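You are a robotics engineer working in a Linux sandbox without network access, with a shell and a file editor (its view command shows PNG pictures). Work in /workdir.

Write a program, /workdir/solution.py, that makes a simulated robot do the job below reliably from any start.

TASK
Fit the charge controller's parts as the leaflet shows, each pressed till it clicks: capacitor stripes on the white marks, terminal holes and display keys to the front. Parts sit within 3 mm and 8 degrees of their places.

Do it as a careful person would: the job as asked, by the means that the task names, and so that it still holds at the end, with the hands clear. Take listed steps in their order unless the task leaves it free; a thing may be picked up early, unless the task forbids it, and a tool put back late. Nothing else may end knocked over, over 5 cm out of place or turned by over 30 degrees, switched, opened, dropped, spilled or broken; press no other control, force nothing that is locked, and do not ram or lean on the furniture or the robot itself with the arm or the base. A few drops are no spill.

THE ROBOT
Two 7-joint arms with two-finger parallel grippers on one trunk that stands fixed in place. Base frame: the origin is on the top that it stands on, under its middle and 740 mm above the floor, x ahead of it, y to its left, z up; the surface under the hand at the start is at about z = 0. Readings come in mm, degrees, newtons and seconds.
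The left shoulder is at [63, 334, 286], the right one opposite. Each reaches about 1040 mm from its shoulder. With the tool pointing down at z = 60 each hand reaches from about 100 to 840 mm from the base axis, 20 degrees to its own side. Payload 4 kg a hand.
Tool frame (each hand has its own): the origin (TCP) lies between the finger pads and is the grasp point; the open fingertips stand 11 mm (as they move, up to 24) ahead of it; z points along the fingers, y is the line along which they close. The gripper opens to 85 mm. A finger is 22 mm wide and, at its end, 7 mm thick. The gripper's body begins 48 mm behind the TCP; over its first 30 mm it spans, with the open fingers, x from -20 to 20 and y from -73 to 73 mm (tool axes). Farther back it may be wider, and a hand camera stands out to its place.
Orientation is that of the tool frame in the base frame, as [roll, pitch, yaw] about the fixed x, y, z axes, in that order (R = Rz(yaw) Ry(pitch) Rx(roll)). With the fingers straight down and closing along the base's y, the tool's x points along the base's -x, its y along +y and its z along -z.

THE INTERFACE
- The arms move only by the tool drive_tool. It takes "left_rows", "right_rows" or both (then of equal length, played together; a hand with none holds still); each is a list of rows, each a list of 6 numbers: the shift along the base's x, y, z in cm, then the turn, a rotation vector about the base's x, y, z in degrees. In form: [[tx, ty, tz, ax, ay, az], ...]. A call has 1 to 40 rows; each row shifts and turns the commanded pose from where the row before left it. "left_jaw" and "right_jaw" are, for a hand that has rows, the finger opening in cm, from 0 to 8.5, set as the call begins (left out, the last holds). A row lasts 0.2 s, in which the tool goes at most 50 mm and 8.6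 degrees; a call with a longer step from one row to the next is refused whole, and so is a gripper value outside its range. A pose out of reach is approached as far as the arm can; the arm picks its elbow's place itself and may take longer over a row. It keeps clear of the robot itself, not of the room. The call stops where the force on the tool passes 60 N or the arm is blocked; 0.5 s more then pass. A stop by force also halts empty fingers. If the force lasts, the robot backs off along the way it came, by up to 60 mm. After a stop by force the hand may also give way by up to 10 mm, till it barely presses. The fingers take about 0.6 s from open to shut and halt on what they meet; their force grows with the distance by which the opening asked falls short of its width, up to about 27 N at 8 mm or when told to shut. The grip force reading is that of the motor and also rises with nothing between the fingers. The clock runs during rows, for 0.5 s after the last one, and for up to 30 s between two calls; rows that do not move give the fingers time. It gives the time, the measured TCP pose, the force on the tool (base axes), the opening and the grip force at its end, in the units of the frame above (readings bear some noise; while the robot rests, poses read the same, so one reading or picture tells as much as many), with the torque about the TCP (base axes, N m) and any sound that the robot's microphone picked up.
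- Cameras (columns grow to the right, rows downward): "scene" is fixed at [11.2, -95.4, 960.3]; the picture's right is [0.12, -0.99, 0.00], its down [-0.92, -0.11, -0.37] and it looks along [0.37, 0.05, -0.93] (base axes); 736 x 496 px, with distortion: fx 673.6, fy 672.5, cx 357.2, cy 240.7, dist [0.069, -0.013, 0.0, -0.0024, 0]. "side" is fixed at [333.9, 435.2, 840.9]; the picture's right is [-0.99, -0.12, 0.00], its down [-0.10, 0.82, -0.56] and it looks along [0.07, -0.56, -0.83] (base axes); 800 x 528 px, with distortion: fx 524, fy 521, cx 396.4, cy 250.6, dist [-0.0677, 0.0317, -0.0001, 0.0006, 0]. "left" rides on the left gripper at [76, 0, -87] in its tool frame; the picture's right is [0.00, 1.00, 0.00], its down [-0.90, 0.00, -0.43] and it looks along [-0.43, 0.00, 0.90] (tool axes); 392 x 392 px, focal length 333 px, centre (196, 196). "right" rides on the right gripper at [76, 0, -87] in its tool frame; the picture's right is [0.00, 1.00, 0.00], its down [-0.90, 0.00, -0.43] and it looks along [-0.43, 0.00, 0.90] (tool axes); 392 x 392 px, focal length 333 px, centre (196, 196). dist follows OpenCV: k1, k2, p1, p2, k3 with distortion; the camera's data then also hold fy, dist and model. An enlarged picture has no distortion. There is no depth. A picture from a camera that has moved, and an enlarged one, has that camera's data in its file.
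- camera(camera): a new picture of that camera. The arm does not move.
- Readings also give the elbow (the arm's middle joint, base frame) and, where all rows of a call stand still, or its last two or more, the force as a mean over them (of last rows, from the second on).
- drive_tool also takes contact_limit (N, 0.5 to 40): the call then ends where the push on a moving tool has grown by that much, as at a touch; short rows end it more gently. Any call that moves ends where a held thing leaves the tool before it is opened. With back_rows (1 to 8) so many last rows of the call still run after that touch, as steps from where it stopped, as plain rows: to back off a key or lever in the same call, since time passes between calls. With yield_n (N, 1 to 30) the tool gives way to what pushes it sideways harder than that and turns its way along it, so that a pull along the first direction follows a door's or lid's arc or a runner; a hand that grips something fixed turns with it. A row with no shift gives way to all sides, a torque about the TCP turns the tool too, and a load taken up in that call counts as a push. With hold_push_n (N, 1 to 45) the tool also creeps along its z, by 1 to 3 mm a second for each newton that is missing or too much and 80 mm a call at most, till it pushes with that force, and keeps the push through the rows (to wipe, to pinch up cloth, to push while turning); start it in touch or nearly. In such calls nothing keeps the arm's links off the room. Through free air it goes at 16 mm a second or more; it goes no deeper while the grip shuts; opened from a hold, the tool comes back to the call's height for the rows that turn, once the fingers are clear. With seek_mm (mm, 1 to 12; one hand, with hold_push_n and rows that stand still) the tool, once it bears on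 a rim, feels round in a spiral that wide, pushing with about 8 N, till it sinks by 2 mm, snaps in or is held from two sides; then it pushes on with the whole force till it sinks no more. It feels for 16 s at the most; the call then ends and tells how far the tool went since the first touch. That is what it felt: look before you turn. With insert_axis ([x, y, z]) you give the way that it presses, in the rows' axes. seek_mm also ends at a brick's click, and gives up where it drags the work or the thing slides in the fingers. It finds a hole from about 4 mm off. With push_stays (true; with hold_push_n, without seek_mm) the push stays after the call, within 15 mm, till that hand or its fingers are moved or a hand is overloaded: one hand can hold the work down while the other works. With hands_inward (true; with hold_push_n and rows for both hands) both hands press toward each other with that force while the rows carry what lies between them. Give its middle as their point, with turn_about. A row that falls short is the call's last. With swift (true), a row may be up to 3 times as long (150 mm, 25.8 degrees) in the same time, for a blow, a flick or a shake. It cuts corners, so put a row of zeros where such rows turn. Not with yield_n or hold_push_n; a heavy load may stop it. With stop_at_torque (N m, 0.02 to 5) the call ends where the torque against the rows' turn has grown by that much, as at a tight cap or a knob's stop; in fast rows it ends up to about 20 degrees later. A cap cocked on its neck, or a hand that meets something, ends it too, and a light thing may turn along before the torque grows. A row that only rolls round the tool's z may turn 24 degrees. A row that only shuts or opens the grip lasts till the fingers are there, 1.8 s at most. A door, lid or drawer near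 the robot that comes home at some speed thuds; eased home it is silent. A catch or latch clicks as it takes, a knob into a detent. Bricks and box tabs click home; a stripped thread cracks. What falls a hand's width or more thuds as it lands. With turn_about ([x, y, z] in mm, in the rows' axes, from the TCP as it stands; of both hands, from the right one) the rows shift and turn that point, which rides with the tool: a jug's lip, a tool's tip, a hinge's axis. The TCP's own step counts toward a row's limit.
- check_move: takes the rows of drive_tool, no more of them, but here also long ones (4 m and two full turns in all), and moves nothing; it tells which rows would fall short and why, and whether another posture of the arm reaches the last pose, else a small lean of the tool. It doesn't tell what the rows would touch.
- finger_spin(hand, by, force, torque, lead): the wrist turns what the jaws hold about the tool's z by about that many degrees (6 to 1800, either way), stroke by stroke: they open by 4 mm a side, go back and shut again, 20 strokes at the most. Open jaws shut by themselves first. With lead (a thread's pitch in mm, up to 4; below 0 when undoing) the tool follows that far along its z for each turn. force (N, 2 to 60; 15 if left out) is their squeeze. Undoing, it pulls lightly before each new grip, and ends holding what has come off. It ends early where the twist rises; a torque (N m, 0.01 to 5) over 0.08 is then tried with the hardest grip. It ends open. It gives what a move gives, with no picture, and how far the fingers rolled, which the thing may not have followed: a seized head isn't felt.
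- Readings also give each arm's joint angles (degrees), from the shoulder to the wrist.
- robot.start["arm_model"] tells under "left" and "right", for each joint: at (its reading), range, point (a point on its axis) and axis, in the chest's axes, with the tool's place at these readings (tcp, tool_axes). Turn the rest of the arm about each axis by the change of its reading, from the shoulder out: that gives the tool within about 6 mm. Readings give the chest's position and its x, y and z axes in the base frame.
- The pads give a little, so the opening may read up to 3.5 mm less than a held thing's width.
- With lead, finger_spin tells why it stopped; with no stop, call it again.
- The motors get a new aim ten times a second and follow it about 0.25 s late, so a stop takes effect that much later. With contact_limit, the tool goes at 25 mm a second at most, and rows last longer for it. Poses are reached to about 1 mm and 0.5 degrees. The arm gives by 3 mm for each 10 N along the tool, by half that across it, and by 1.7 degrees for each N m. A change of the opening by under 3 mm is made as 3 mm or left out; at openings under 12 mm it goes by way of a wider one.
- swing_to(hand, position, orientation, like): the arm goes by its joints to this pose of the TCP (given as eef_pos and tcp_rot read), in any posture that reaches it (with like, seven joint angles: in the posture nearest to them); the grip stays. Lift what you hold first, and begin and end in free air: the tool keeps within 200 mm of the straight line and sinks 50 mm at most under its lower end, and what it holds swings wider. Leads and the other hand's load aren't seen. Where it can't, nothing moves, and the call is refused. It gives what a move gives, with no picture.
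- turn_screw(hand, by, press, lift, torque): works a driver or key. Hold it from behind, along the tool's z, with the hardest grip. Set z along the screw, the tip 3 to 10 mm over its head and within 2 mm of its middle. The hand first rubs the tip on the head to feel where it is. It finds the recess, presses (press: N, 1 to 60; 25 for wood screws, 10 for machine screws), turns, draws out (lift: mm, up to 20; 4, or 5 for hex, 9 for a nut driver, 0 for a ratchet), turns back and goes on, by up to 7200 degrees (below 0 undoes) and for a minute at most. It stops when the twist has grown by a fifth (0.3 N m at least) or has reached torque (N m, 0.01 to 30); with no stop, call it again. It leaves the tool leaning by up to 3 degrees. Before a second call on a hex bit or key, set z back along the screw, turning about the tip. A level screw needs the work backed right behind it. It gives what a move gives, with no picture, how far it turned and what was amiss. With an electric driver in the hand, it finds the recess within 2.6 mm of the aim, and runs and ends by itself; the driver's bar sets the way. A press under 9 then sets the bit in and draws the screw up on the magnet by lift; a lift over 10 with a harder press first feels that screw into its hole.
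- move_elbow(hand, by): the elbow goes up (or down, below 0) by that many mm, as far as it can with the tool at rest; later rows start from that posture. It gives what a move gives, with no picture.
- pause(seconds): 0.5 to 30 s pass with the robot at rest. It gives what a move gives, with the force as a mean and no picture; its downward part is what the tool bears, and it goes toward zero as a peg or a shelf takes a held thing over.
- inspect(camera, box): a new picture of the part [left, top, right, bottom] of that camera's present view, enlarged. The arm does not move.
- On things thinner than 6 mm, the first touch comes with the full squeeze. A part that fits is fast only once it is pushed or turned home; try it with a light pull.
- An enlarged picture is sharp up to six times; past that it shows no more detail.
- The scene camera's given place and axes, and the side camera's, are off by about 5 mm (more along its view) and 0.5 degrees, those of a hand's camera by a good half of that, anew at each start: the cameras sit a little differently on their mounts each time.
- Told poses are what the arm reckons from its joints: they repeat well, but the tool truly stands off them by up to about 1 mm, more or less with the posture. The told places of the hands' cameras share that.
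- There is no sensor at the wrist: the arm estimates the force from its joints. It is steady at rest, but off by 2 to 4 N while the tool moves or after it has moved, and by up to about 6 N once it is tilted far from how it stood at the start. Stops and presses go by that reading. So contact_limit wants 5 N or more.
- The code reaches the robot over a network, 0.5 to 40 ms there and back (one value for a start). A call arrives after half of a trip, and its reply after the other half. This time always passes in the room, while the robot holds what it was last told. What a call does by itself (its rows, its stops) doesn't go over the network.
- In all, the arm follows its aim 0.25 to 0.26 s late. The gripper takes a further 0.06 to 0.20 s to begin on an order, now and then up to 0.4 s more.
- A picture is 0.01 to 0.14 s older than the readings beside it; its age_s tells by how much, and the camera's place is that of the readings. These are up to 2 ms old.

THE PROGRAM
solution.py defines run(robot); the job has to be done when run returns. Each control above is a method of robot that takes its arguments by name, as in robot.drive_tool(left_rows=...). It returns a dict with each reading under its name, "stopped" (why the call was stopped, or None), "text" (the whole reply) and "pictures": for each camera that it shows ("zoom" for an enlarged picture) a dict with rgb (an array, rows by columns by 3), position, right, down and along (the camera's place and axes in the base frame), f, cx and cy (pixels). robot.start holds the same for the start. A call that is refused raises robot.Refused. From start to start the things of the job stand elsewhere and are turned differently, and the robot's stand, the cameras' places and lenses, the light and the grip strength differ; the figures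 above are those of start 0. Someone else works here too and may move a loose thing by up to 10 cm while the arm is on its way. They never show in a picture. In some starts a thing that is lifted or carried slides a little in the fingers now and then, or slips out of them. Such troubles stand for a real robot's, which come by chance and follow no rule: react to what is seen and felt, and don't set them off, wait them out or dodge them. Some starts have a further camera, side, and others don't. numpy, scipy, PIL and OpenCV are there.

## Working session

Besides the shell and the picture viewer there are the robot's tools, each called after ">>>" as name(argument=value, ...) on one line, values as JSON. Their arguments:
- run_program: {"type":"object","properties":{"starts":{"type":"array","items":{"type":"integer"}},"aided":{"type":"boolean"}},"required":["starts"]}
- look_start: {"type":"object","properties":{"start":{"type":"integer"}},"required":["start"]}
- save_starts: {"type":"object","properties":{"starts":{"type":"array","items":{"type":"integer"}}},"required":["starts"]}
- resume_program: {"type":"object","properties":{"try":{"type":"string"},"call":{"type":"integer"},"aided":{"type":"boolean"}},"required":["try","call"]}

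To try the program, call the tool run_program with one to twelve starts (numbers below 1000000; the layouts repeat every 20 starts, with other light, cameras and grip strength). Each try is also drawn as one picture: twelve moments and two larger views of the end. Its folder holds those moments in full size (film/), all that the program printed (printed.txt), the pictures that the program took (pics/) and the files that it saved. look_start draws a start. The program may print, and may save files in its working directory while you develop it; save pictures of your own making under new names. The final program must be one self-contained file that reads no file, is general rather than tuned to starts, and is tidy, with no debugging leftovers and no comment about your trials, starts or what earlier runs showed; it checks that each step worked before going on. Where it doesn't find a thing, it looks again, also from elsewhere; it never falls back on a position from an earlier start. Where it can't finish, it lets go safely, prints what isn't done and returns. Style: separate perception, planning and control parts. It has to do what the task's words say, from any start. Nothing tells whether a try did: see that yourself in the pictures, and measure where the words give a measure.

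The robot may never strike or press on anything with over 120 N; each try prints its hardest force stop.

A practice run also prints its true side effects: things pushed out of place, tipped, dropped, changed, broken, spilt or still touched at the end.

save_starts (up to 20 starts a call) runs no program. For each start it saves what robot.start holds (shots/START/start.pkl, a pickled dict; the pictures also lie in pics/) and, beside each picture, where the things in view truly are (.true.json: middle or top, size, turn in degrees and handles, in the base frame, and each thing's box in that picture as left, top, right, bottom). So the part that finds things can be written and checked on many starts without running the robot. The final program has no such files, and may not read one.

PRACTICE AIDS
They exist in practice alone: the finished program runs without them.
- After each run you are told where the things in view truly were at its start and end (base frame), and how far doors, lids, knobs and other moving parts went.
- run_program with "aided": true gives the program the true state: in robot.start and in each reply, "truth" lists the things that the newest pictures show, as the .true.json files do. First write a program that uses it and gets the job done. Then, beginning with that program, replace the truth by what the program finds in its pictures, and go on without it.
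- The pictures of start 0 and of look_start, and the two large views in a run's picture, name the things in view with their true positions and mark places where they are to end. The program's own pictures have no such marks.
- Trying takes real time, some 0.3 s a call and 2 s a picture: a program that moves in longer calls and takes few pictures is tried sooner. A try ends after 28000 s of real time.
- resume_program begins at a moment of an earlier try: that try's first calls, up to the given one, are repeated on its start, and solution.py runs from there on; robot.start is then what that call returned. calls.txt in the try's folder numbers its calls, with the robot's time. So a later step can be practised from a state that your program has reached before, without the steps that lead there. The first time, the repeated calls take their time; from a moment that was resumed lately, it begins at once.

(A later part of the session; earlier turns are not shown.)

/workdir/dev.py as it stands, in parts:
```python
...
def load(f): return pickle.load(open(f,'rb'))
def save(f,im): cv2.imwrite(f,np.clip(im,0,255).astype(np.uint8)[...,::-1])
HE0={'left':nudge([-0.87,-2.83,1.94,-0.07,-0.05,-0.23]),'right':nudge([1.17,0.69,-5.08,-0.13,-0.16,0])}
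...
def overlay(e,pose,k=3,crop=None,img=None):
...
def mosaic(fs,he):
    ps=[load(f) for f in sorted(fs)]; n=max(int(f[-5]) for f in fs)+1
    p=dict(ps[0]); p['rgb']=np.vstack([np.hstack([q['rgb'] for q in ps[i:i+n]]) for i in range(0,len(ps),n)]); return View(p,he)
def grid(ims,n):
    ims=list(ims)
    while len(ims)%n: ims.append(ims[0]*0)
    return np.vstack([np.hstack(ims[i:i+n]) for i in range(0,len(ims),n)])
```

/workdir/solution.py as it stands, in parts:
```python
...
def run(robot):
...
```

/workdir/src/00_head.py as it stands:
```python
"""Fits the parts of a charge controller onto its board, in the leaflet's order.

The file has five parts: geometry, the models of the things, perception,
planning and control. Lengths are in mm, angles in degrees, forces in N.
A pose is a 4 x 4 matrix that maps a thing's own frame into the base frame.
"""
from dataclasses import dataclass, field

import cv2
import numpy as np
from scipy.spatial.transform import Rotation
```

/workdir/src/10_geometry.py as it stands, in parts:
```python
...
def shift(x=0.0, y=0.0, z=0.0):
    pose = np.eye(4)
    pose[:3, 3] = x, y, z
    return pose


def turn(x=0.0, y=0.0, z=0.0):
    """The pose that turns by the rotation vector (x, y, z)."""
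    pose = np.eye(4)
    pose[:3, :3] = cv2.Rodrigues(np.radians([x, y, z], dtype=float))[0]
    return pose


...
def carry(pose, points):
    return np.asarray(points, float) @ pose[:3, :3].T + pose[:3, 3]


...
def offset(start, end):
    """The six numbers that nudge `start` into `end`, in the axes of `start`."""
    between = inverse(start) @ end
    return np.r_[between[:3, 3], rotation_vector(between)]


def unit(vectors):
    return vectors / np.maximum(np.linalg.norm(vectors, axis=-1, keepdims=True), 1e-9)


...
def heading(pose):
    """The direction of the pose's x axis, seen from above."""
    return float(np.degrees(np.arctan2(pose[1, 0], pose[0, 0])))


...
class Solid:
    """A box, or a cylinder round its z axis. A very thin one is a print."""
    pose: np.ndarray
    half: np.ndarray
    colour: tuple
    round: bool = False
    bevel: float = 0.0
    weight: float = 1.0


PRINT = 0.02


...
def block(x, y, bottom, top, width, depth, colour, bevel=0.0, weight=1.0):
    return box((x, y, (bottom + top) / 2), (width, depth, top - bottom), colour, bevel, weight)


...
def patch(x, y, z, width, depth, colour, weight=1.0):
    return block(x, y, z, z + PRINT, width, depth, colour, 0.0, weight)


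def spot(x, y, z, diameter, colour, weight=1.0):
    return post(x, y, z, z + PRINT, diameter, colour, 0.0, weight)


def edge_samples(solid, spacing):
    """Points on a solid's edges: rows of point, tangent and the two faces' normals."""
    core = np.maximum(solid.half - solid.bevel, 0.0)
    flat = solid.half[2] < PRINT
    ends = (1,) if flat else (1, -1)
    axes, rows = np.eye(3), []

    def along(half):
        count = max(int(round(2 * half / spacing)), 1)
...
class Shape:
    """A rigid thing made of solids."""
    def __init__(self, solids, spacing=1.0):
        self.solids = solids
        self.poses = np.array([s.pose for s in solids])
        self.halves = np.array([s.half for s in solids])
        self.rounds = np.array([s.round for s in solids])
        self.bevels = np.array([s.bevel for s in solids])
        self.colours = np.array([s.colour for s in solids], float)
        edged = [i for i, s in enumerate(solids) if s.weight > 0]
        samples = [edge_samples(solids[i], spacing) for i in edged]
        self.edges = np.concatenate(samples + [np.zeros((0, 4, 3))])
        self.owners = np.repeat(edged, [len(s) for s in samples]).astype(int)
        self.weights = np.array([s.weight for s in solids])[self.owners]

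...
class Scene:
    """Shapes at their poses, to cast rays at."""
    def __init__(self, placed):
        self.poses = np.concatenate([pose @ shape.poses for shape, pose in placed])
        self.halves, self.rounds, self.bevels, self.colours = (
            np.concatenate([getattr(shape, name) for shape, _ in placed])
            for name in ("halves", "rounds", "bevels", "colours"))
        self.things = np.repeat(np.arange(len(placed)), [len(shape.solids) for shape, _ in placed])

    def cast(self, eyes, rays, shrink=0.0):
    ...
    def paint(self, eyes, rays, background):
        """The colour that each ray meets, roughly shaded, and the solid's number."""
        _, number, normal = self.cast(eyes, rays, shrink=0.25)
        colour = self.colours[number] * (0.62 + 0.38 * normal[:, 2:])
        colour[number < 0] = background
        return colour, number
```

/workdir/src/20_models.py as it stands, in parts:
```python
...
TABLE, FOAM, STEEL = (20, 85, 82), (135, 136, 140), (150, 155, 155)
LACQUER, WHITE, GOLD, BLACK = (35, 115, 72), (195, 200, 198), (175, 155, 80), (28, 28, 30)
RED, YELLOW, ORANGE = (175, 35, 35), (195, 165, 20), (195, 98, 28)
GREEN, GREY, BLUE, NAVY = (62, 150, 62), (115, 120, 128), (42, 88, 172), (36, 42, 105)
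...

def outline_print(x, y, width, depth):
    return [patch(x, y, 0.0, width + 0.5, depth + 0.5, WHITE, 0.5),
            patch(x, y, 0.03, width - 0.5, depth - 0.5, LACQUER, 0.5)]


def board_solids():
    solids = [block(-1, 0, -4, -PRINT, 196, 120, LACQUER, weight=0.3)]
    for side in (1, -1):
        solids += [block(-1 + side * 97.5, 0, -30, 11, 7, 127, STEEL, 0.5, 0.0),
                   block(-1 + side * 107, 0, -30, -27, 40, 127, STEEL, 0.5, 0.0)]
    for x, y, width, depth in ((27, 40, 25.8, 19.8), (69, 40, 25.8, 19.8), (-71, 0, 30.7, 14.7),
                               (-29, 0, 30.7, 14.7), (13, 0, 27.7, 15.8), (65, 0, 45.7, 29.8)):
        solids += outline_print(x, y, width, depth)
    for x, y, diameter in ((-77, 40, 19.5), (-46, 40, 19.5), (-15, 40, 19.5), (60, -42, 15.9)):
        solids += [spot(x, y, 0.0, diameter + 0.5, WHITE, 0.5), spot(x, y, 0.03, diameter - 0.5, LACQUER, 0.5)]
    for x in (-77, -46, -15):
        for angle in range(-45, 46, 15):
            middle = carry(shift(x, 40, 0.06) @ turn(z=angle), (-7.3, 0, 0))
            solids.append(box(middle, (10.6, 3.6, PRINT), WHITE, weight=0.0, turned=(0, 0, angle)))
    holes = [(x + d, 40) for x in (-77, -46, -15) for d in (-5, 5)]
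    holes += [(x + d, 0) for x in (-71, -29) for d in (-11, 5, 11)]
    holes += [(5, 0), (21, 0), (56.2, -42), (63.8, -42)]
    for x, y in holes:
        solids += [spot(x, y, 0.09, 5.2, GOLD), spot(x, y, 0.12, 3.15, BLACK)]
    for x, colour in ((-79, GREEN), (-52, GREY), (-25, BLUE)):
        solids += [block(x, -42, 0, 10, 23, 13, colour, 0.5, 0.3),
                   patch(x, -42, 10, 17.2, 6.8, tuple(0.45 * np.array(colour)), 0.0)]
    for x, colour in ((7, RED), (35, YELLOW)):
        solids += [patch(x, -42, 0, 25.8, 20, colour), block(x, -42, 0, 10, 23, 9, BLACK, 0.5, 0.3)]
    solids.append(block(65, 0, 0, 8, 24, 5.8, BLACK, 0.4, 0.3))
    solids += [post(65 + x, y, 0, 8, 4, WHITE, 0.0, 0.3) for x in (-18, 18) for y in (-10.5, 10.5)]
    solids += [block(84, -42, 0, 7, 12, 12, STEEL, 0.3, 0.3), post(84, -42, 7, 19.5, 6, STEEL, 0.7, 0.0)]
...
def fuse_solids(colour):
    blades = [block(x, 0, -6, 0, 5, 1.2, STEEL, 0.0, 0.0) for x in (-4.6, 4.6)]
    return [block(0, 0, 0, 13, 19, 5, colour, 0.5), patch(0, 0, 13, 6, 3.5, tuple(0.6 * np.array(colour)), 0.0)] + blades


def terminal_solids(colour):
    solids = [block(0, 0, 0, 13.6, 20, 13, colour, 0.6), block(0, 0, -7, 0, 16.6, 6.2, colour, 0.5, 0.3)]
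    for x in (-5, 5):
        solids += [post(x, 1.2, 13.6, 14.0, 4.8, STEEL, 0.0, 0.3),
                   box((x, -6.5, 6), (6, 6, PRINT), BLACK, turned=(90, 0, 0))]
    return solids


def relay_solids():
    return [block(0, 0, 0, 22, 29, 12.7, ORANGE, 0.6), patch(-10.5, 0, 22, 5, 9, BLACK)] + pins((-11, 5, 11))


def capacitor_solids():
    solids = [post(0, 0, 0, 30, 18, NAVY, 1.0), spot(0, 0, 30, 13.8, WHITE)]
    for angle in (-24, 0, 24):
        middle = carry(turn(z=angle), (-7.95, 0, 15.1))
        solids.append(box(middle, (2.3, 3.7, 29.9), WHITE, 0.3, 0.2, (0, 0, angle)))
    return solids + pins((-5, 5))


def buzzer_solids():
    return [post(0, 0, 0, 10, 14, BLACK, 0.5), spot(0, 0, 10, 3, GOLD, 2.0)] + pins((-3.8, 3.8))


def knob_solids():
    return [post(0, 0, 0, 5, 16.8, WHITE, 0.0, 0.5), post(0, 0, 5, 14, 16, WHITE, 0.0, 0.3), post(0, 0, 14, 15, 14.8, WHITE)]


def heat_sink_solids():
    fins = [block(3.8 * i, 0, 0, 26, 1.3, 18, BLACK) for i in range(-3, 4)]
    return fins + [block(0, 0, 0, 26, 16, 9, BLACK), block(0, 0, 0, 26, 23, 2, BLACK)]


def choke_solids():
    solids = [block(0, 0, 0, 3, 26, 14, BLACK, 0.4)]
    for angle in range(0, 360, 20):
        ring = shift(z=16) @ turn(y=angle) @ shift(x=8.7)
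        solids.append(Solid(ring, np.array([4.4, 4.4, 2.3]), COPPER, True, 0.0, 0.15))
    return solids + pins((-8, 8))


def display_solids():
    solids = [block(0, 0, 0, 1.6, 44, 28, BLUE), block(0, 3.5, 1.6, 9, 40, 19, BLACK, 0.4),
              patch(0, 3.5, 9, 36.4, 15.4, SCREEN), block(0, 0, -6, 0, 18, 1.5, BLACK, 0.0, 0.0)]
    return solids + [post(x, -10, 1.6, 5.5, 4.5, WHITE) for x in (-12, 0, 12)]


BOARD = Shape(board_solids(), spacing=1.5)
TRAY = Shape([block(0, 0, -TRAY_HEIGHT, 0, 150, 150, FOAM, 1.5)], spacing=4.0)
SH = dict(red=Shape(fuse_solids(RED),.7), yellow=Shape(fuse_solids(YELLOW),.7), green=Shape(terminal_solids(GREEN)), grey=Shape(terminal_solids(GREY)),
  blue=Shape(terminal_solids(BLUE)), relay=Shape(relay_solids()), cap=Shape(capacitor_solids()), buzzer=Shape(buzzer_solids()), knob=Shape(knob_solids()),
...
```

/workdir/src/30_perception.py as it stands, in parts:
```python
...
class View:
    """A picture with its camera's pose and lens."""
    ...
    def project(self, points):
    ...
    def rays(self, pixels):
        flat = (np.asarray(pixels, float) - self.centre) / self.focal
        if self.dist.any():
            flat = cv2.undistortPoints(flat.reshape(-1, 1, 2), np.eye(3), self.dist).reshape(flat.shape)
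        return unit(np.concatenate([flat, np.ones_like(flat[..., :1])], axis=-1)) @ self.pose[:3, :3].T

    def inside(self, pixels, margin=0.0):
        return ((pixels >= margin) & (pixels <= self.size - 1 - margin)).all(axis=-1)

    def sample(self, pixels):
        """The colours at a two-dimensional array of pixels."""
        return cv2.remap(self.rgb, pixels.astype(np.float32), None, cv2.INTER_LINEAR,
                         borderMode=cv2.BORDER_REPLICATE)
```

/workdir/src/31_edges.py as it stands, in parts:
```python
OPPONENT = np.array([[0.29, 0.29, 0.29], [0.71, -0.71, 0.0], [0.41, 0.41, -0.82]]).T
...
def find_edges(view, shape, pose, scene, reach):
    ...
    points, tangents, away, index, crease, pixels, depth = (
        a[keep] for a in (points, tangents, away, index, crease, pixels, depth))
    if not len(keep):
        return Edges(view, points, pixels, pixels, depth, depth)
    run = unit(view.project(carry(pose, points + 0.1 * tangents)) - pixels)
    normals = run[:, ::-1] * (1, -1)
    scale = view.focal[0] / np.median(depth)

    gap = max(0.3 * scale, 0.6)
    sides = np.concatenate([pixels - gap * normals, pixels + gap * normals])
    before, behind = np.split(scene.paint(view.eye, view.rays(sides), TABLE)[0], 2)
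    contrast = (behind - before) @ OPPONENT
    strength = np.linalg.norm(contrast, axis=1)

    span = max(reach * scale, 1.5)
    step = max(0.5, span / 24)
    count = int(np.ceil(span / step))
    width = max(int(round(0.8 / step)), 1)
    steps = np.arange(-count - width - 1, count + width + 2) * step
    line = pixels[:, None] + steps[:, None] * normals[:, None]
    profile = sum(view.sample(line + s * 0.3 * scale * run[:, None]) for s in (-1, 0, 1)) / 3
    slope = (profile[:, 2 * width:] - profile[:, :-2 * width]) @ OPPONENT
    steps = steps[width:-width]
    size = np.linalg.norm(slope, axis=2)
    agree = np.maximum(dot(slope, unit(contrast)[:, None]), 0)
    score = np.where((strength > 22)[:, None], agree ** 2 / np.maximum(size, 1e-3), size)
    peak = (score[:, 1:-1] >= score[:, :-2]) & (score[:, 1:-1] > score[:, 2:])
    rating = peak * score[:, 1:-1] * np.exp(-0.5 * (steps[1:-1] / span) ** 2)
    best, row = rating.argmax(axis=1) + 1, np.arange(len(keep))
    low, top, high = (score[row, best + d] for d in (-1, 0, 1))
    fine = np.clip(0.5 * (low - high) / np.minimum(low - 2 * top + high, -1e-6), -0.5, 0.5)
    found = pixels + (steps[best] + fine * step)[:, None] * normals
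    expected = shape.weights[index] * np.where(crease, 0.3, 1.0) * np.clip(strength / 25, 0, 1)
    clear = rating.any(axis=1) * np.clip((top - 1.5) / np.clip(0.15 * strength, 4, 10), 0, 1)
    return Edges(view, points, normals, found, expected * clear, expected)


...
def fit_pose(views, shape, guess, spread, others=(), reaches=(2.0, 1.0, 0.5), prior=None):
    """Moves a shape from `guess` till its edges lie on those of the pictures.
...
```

View /workdir/pics/a.png

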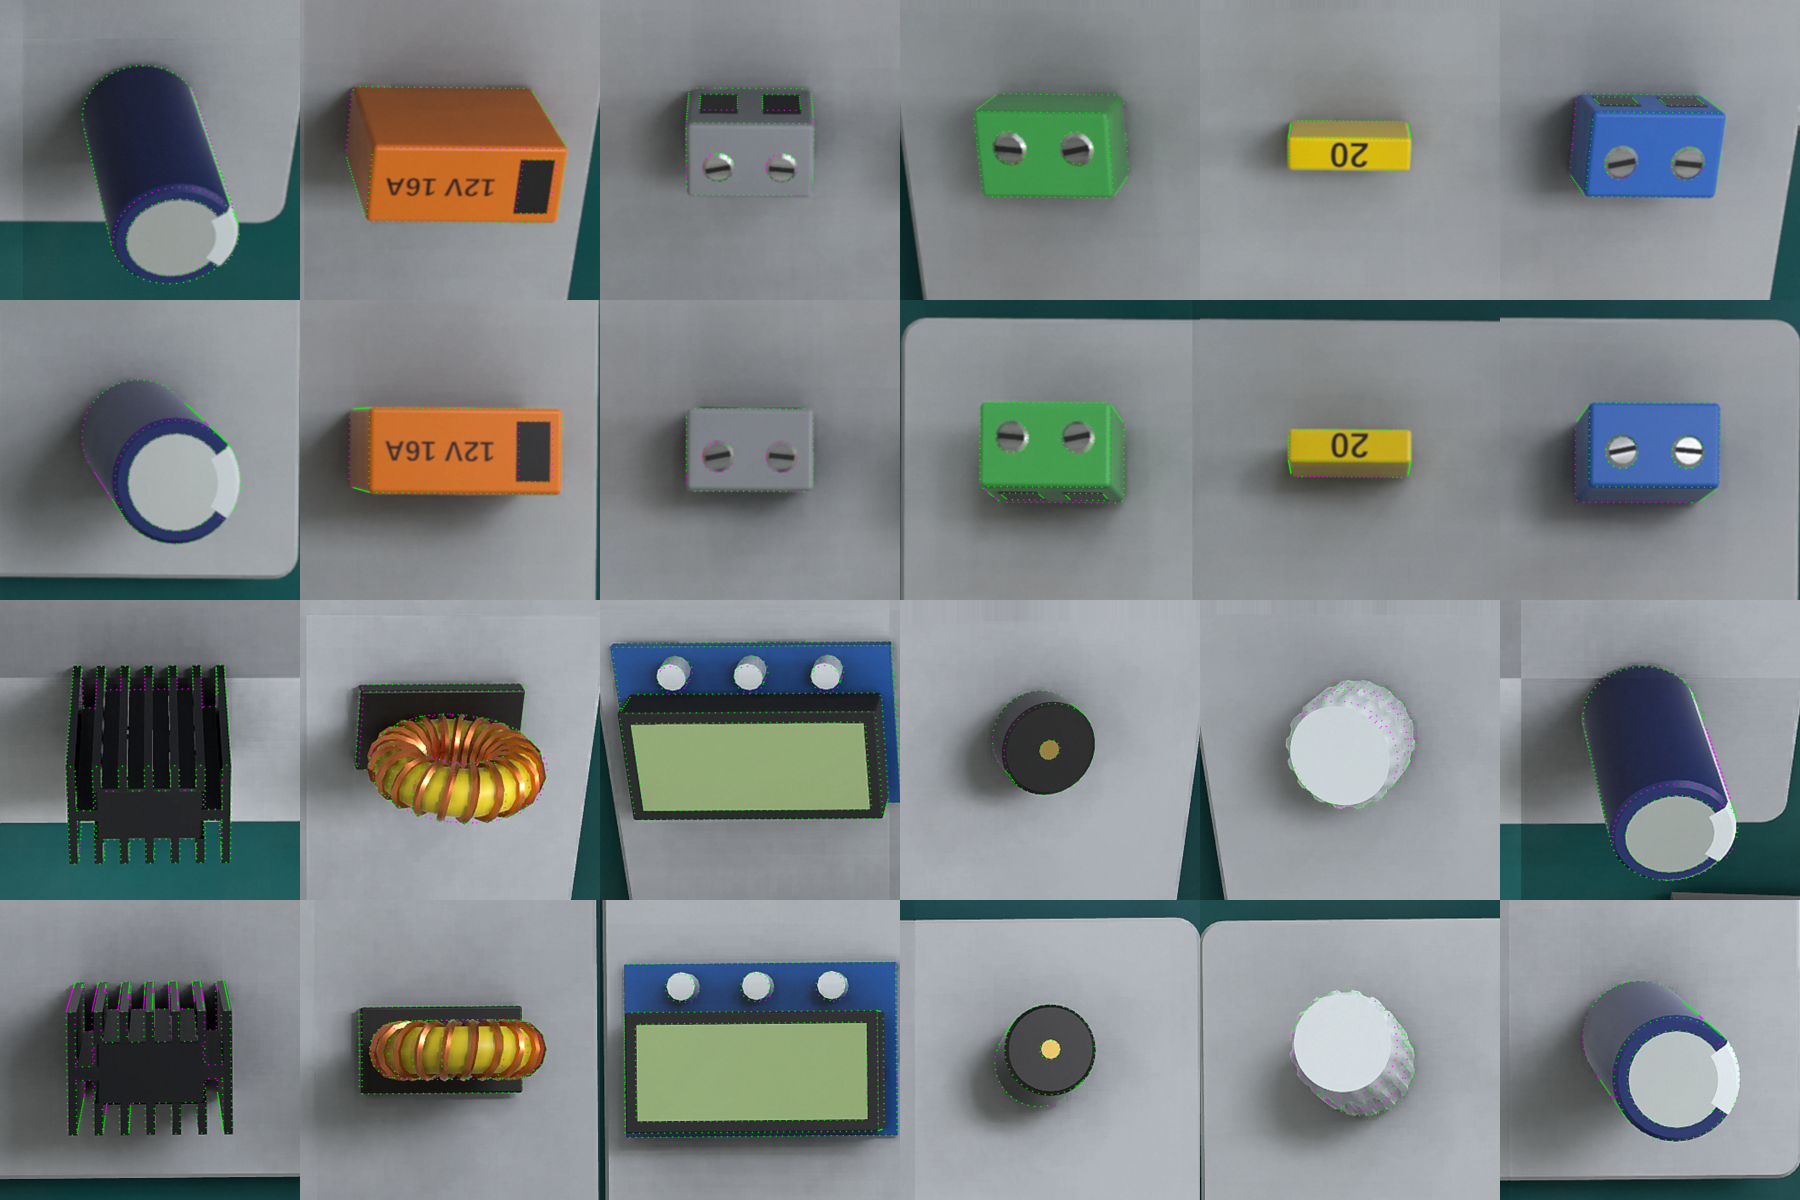

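```bash
cd /workdir; python3 - <<'E'
import re
def sub(f,a,b,c=1):
    s=open(f).read(); assert a in s,(f,a); open(f,'w').write(s.replace(a,b,c))
sub('src/00_head.py','from scipy.spatial','from scipy.ndimage import gaussian_filter1d\nfrom scipy.spatial')
sub('src/10_geometry.py','''    """A box, or a cylinder round its z axis. A very thin one is a print."""''','''    """A box, or a cylinder round its z axis. A very thin one is a print; a stroke is a print's outline alone."""''')
sub('src/10_geometry.py','''    weight: float = 1.0


PRINT''','''    weight: float = 1.0
    stroke: bool = False


PRINT''')
sub('src/10_geometry.py','''def edge_samples''','''def stroke(solid):
    solid.stroke = True
    return solid


def edge_samples''')
sub('src/10_geometry.py','''        self.bevels = np.array([s.bevel for s in solids])
''','''        self.bevels = np.array([s.bevel for s in solids])
        self.strokes = np.array([s.stroke for s in solids])
''')
sub('src/10_geometry.py','''        self.poses = np.concatenate([pose @ shape.poses for shape, pose in placed])
        self.halves, self.rounds, self.bevels, self.colours = (
            np.concatenate([getattr(shape, name) for shape, _ in placed])
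            for name in ("halves", "rounds", "bevels", "colours"))
        self.things = np.repeat(np.arange(len(placed)), [len(shape.solids) for shape, _ in placed])
''','''        filled = ~np.concatenate([shape.strokes for shape, _ in placed])
        self.poses = np.concatenate([pose @ shape.poses for shape, pose in placed])[filled]
        self.halves, self.rounds, self.bevels, self.colours = (
            np.concatenate([getattr(shape, name) for shape, _ in placed])[filled]
            for name in ("halves", "rounds", "bevels", "colours"))
        self.things = np.repeat(np.arange(len(placed)), [len(shape.solids) for shape, _ in placed])[filled]
''')
s=open('src/20_models.py').read()
a=s.index('def outline_print'); b=s.index('def board_solids'); s=s[:a]+s[b:]
s=s.replace("solids += outline_print(x, y, width, depth)","solids.append(stroke(patch(x, y, 0, width, depth, WHITE)))")
s=s.replace("""    for x, y, diameter in ((-77, 40, 19.5), (-46, 40, 19.5), (-15, 40, 19.5), (60, -42, 15.9)):
        solids += [spot(x, y, 0.0, diameter + 0.5, WHITE, 0.5), spot(x, y, 0.03, diameter - 0.5, LACQUER, 0.5)]
    for x in (-77, -46, -15):
""","""    solids.append(stroke(spot(60, -42, 0, 15.9, WHITE)))
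    for x in (-77, -46, -15):
        solids.append(stroke(spot(x, 40, 0, 19.5, WHITE)))
""")
s=s.replace("solids += [spot(x, y, 0.09, 5.2, GOLD), spot(x, y, 0.12, 3.15, BLACK)]","solids += [stroke(spot(x, y, 0.09, 4.25, GOLD)), spot(x, y, 0.09, 5.2, GOLD, 0.0), spot(x, y, 0.12, 3.15, BLACK, 0.0)]")
open('src/20_models.py','w').write(s)
s=open('src/31_edges.py').read()
a=s.index('    gap = max('); b=s.index('    size = np.linalg.norm(slope')
s=s[:a]+'''    gap = max(0.3 * scale, 0.6)
    sides = np.concatenate([pixels - gap * normals, pixels + gap * normals])
    before, behind = np.split(scene.paint(view.eye, view.rays(sides), TABLE)[0], 2)
    owners = shape.owners[index]
    strokes = shape.strokes[owners]
    alone = np.minimum(*(np.linalg.norm(side - shape.colours[owners], axis=1) for side in (before, behind))) > 40
    line_contrast = 0.5 * (shape.colours[owners] - LACQUER) * (alone | (shape.halves[owners, 0] < 3))[:, None]
    contrast = np.where(strokes[:, None], line_contrast, behind - before) @ OPPONENT
    strength = np.linalg.norm(contrast, axis=1)

    span = max(reach * scale, 1.5)
    step = max(0.5, span / 24)
    sharp, soft = max(0.7, step) / step, max(0.3 * scale, 0.7, step) / step
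    margin = int(2.5 * soft) + 1
    steps = np.arange(-int(span / step) - margin - 1, int(span / step) + margin + 2) * step
    line = pixels[:, None] + steps[:, None] * normals[:, None]
    profile = sum(view.sample(line + s * 0.3 * scale * run[:, None]) for s in (-1, 0, 1)) / 3 @ OPPONENT
    profile -= profile.mean(axis=1, keepdims=True)
    slope = np.where(strokes[:, None, None], -3 * soft ** 2 * gaussian_filter1d(profile, soft, 1, order=2),
                     2.5 * sharp * gaussian_filter1d(profile, sharp, 1, order=1))[:, margin:-margin]
    steps = steps[margin:-margin]
'''+s[b:]
open('src/31_edges.py','w').write(s)
E
cat > t4.py <<'E'
exec(open('dev.py').read())
import time
B=shift(335.82,-58.05,29.13)@turn(z=-90)
for h in ('left','right'):
  for k in (0,4,6,7,12):
    v=View(load(f'runs/005_start0/{h}{k:02d}.pkl'),HE0[h]); t=time.time()
    f=fit_pose([v],BOARD,B,[3,3,3,1,1,1]); print(offset(B,f.pose),'%.2f %.0f %.2f'%(f.support,f.extent,time.time()-t))
    if k==6 and h=='left': save('pics/b.png',overlay(f.edges[0],f.pose))
v=mosaic(glob.glob('runs/004_start0/board_*.pkl'),HE0['left'])
f=fit_pose([v],BOARD,B,[3,3,3,.1,.1,1]); print(offset(B,f.pose),f.support)
save('pics/a.png',cv2.resize(overlay(f.edges[0],f.pose,1),None,fx=.7,fy=.7,interpolation=cv2.INTER_AREA))
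E
python3 t4.py
```

```text
[ 0.5  -0.22 -0.04  0.08 -0.07  0.25] 0.91 1042 0.19
[ 0.31 -0.01  0.1  -0.12 -0.17  0.17] 0.94 1040 0.09
[ 0.34 -0.11  0.03 -0.14 -0.14  0.2 ] 0.92 1031 0.08
[ 0.13 -0.4  -0.08 -0.   -0.2   0.15] 0.91 1023 0.07
[ 0.59 -0.15  0.35 -0.12 -0.01  0.18] 0.94 1028 0.07
[-0.55  0.09 -0.23  0.   -0.11  0.21] 0.93 1043 0.07
[-0.24  0.4  -0.28  0.02 -0.23  0.21] 0.94 1037 0.07
[-0.4   0.32 -0.41 -0.   -0.18  0.18] 0.95 1032 0.07
[-0.18  0.06 -0.15 -0.02 -0.15  0.18] 0.94 1021 0.07
[-0.3   0.27  0.04 -0.14  0.12  0.2 ] 0.95 1028 0.07
[ 0.87 -0.47  0.1  -0.02  0.    0.19] 0.9449468939495809
```

View /workdir/pics/b.png

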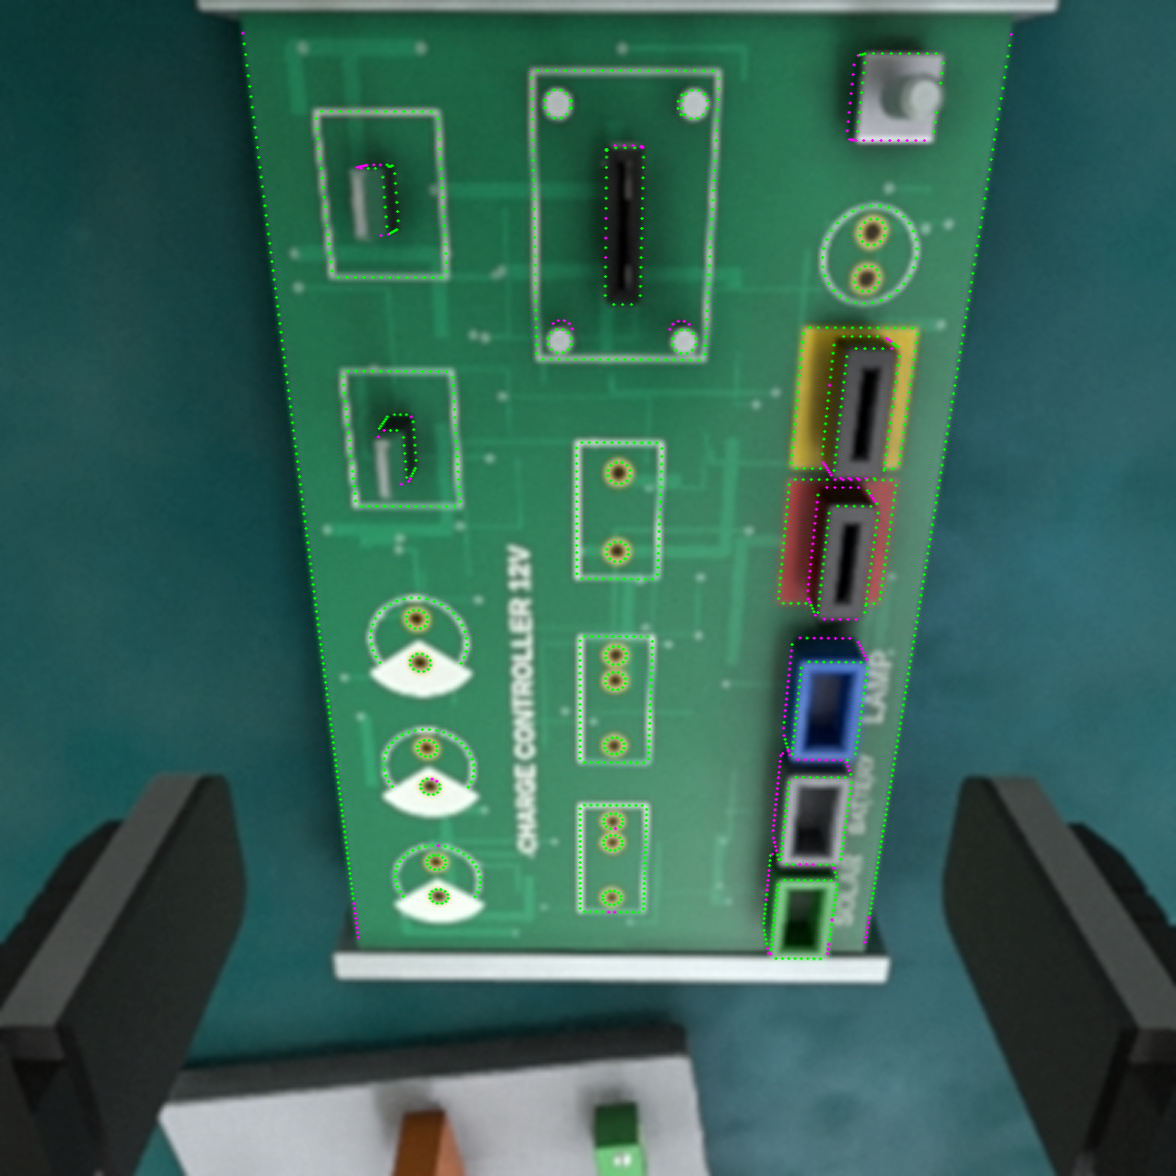

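```bash
cd /workdir; python3 - <<'E'
s=open('src/20_models.py').read()
s=s[:s.index('SH = dict')]+'''

@dataclass(eq=False)
class Kind:
    """A kind of part.

    height: of its body. lead: how far it travels into its seat. width: between
    the fingers. tips: the fingertips' height over the body's underside.
    period: the smallest turn after which it fits again. lengthwise: whether
    the fingers close along its x axis.
    """
    name: str
    shape: Shape
    height: float
    lead: float
    width: float
    tips: float
    period: float
    lengthwise: bool = False


RED_FUSE = Kind("red fuse", Shape(fuse_solids(RED), 0.7), 13, 6, 5, 3.0, 180)
YELLOW_FUSE = Kind("yellow fuse", Shape(fuse_solids(YELLOW), 0.7), 13, 6, 5, 3.0, 180)
BUZZER = Kind("buzzer", Shape(buzzer_solids(), 0.7), 10, 4, 14, 2.0, 180)
DISPLAY = Kind("display module", Shape(display_solids()), 9, 6, 40, 3.0, 360, True)
GREEN_BLOCK = Kind("green terminal block", Shape(terminal_solids(GREEN)), 14, 7, 13, 3.0, 360)
GREY_BLOCK = Kind("grey terminal block", Shape(terminal_solids(GREY)), 14, 7, 13, 3.0, 360)
BLUE_BLOCK = Kind("blue terminal block", Shape(terminal_solids(BLUE)), 14, 7, 13, 3.0, 360)
KNOB = Kind("menu knob", Shape(knob_solids(), 0.7), 15, 10, 17, 3.0, 180)
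RELAY = Kind("relay", Shape(relay_solids()), 22, 4, 12.7, 5.0, 360)
CHOKE = Kind("ring choke", Shape(choke_solids()), 29, 4, 9, 6.0, 180)
HEAT_SINK = Kind("heat sink", Shape(heat_sink_solids(), 1.5), 26, 16, 18, 8.0, 180)
CAPACITOR = Kind("capacitor", Shape(capacitor_solids()), 30, 4, 18, 10.0, 360)

# The leaflet's steps in their order: each part with its seat on the board.
LEAFLET = (
    (RED_FUSE, (7, -42, 10)), (YELLOW_FUSE, (35, -42, 10)),
    (BUZZER, (60, -42, 0)),
    (DISPLAY, (65, 0, 8)),
    (GREEN_BLOCK, (-79, -42, 10)), (GREY_BLOCK, (-52, -42, 10)), (BLUE_BLOCK, (-25, -42, 10)),
    (KNOB, (84, -42, 9)),
    (RELAY, (-71, 0, 0)), (RELAY, (-29, 0, 0)),
    (CHOKE, (13, 0, 0)),
    (HEAT_SINK, (27, 40, 0)), (HEAT_SINK, (69, 40, 0)),
    (CAPACITOR, (-77, 40, 0)), (CAPACITOR, (-46, 40, 0)), (CAPACITOR, (-15, 40, 0)),
)

# The kit's two trays: each part with its slot and the way it is packed.
PACKING = (
    ((CAPACITOR, -50, 55, 0), (CAPACITOR, 0, 55, 180),
     (RELAY, -50, 0, 0), (GREY_BLOCK, 0, 0, 0), (RELAY, 50, 0, 180),
     (BLUE_BLOCK, -50, -55, 0), (YELLOW_FUSE, 0, -55, 0), (GREEN_BLOCK, 50, -55, 180)),
    ((CAPACITOR, -50, 55, 0), (HEAT_SINK, 0, 55, 0), (HEAT_SINK, 50, 55, 0),
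     (CHOKE, -50, 0, 0), (DISPLAY, 50, 0, 0),
     (BUZZER, -50, -55, 0), (RED_FUSE, 0, -55, 0), (KNOB, 50, -55, 0)),
)


def fingertip(opening):
    """How far the fingertips stand ahead of the TCP."""
    link = 57.15
    return 24.3 - link + np.sqrt(link ** 2 - (opening / 2 - 5.7) ** 2)


def gripper_shape(opening):
    """The fingers in the tool's frame."""
    tip, solids = fingertip(opening), []
    for side in (1, -1):
        solids += [block(0, side * (opening / 2 + 3.5), tip - 37.5, tip, 22, 7, (70, 72, 72), weight=0.0),
                   block(0, side * (opening / 2 + 10.5), tip - 37.5, tip - 5, 18, 7, BLACK, weight=0.0),
                   block(0, side * (opening / 2 + 21), -70, tip - 34, 39, 39, BLACK, weight=0.0)]
    return Shape(solids)

'''
s=s.replace("150, 150, FOAM","148, 148, FOAM")
open('src/20_models.py','w').write(s)
E
cat > src/32_search.py <<'E'

def level_grid(middle, radius, cell):
    """The points of a level square round `middle`: rows run along y, columns along x."""
    steps = np.arange(-int(radius / cell), int(radius / cell) + 1) * cell
    x, y = np.meshgrid(steps, steps)
    return np.stack([x, y, np.zeros_like(x)], axis=-1) + middle


def flattened(view, grid, cell):
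    """The picture as it falls on a level grid; what it doesn't show is taken as table."""
    pixels = view.project(grid)
    blur = 0.4 * cell * view.focal[0] / np.linalg.norm(grid.mean(axis=(0, 1)) - view.eye)
    colours = cv2.remap(cv2.GaussianBlur(view.rgb, (0, 0), max(blur, 0.3)), pixels.astype(np.float32), None,
                        cv2.INTER_LINEAR)
    colours[~view.inside(pixels)] = TABLE
    return colours


def likeness(colours):
    """Colours in the form in which they are compared: brightness counts less than hue."""
    return cv2.GaussianBlur((np.sqrt(colours) * 12 @ OPPONENT).astype(np.float32), (0, 0), 0.7)


def search(view, placed, middle, radius, headings, cell, margin=8.0):
    """Finds the level pose, within `radius` of `middle`, at which a group of shapes looks most like the picture.

    Gives the correlation and the pose.
    """
    middle = np.asarray(middle, float)
    size = max(np.abs(carry(pose, shape.edges[:, 0])[:, :2]).max() for shape, pose in placed) * 1.42 + margin
    window, area = level_grid(middle, size, cell), level_grid(middle, int(size / cell) * cell + radius, cell)
    picture = likeness(flattened(view, area, cell))
    rays = unit(window - view.eye).reshape(-1, 3)
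    rim = cv2.getStructuringElement(cv2.MORPH_ELLIPSE, (2 * int(margin / cell) + 1,) * 2)
    best = -1.0, shift(*middle)
    for angle in headings:
        pose = shift(*middle) @ turn(z=angle)
        colours, number = Scene([(shape, pose @ at) for shape, at in placed]).paint(view.eye, rays, TABLE)
        mask = cv2.dilate((number >= 0).reshape(window.shape[:2]).astype(np.uint8), rim)
        scores = correlation(picture, likeness(colours.reshape(window.shape)), mask)
        row, column = np.unravel_index(scores.argmax(), scores.shape)
        if scores[row, column] > best[0]:
            half = len(window) // 2
            best = float(scores[row, column]), shift(*area[row + half, column + half]) @ turn(z=angle)
    return best


def correlation(picture, template, mask):
    """The normalised correlation of a masked template; flat regions score low."""
    mask = mask.astype(np.float32)
    count = mask.sum()
    template = (template - (template * mask[..., None]).sum(axis=(0, 1)) / count) * mask[..., None]
    power = float((template ** 2).sum())
    spread = cv2.matchTemplate((picture ** 2).sum(axis=2), mask, cv2.TM_CCORR)
    for channel in cv2.split(picture):
        spread -= cv2.matchTemplate(channel, mask, cv2.TM_CCORR) ** 2 / count
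    return cv2.matchTemplate(picture, template, cv2.TM_CCORR) / np.sqrt(power * np.maximum(spread, 0.25 * power))


def locate(view, placed, middle, radius, headings):
    """A coarse search for a large thing, then a finer one."""
    _, pose = search(view, placed, middle, radius, headings, 4.0, 12.0)
    return search(view, placed, pose[:3, 3], 8.0, heading(pose) + np.arange(-6, 6.1, 1.5), 2.0)

E
cat > t5.py <<'E'
exec(open('dev.py').read())
import time
for s in range(20):
    st=load(f'shots/{s}/start.pkl'); T={}
    for f in glob.glob(f'shots/{s}/pics/*.true.json'):
        for t in json.load(open(f))['things']: T[t['name']]=t
    out=f'{s} '; t=time.time()
    for cam in ('scene',):
        v=View(st['pictures'][cam])
        sc,B=locate(v,[(BOARD,np.eye(4))],(330,-50,30),200,np.arange(-135,-44,7.5)); out+=f'{cam} board {sc:.2f} {B[:2,3]} {heading(B):.0f} '
        for i,(n,off,y) in enumerate((('grey terminal block',0,190),('red fuse',55,-290))):
            sc,P=locate(v,[(TRAY,np.eye(4))]+[(k.shape,shift(x,yy,0)@turn(z=a)) for k,x,yy,a in PACKING[i]],(330,y,12),200,np.arange(-180,1,7.5))
            tr=shift(*T[n]['centre'][:2],12)@turn(z=T[n]['yaw'])@shift(0,off,0)
            out+=f'| {sc:.2f} {P[:2,3]} {offset(tr,P)[[0,1,5]].round(0)}'
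    print(out,'%.1fs'%(time.time()-t))
E
python3 t5.py
```

```text
0 scene board 0.71 [338. -56.] -88 | 0.82 [380. 186.] [-2.  0.  0.]| 0.84 [ 420. -278.] [-4.  3.  1.] 1.3s
1 scene board 0.71 [326. -50.] -90 | 0.82 [228. 206.] [-8. -7. -1.]| 0.86 [ 282. -308.] [ -4. -18.  -1.] 1.1s
2 scene board 0.70 [330. -54.] -92 | 0.81 [382. 180.] [-3. -9. -1.]| 0.85 [ 392. -290.] [-7. -7. -0.] 1.1s
3 scene board 0.71 [342. -70.] -88 | 0.78 [348. 202.] [13.  7.  1.]| 0.81 [ 434. -300.] [14.  6.  1.] 1.1s
4 scene board 0.72 [340. -44.] -92 | 0.82 [398. 224.] [-10.  12.  -1.]| 0.85 [ 324. -302.] [-13.  -9.  -0.] 1.1s
5 scene board 0.72 [338. -46.] -90 | 0.75 [320. 214.] [-16.   4.  -0.]| 0.79 [ 294. -284.] [-10.  -2.   0.] 1.1s
6 scene board 0.72 [338. -62.] -90 | 0.83 [392. 180.] [ 2. -1.  0.]| 0.84 [ 324. -286.] [4. 1. 1.] 1.2s
7 scene board 0.73 [332. -58.] -90 | 0.77 [372. 196.] [-3. -1. -2.]| 0.82 [ 322. -334.] [ 3. -5. -1.] 1.2s
8 scene board 0.72 [340. -62.] -90 | 0.80 [368. 172.] [3. 1. 0.]| 0.83 [ 316. -326.] [2. 3. 0.] 1.2s
9 scene board 0.71 [332. -62.] -92 | 0.79 [378. 206.] [ 2. -5. -0.]| 0.80 [ 324. -312.] [ 3. -6.  0.] 1.2s
10 scene board 0.70 [338. -62.] -92 | 0.80 [222. 156.] [ 3. -2.  0.]| 0.82 [ 362. -330.] [3. 1. 0.] 1.2s
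11 scene board 0.71 [344. -60.] -88 | 0.80 [338. 180.] [-3.  6. -0.]| 0.84 [ 306. -296.] [ 2.  8. -1.] 1.2s
12 scene board 0.72 [336. -54.] -90 | 0.83 [398. 208.] [-4. -2.  0.]| 0.84 [ 390. -314.] [-4. -4.  0.] 1.2s
13 scene board 0.71 [338. -60.] -92 | 0.82 [266. 154.] [0. 2. 1.]| 0.55 [ 278. -310.] [-0. -2.  0.] 1.2s
14 scene board 0.71 [342. -50.] -88 | 0.81 [290. 208.] [-6.  4. -0.]| 0.84 [ 306. -296.] [-6.  7.  1.] 1.2s
15 scene board 0.70 [330. -62.] -90 | 0.82 [244. 170.] [ 3. -9. -1.]| 0.77 [ 248. -310.] [ -2. -10.   0.] 1.1s
16 scene board 0.53 [338. -54.] -88 | 0.72 [292. 212.] [-7.  2. -0.]| 0.48 [ 346. -282.] [-6.  2. -1.] 1.2s
17 scene board 0.70 [326. -60.] -92 | 0.80 [408. 174.] [ -1. -11.   0.]| 0.78 [ 248. -308.] [ -6. -12.   0.] 1.1s
18 scene board 0.73 [338. -60.] -90 | 0.78 [318. 198.] [0. 0. 0.]| 0.81 [ 382. -328.] [4. 0. 0.] 1.2s
19 scene board 0.71 [348. -62.] -90 | 0.79 [388. 192.] [ 5. 11. -1.]| 0.79 [ 402. -320.] [-0. 14. -1.] 1.2s
```

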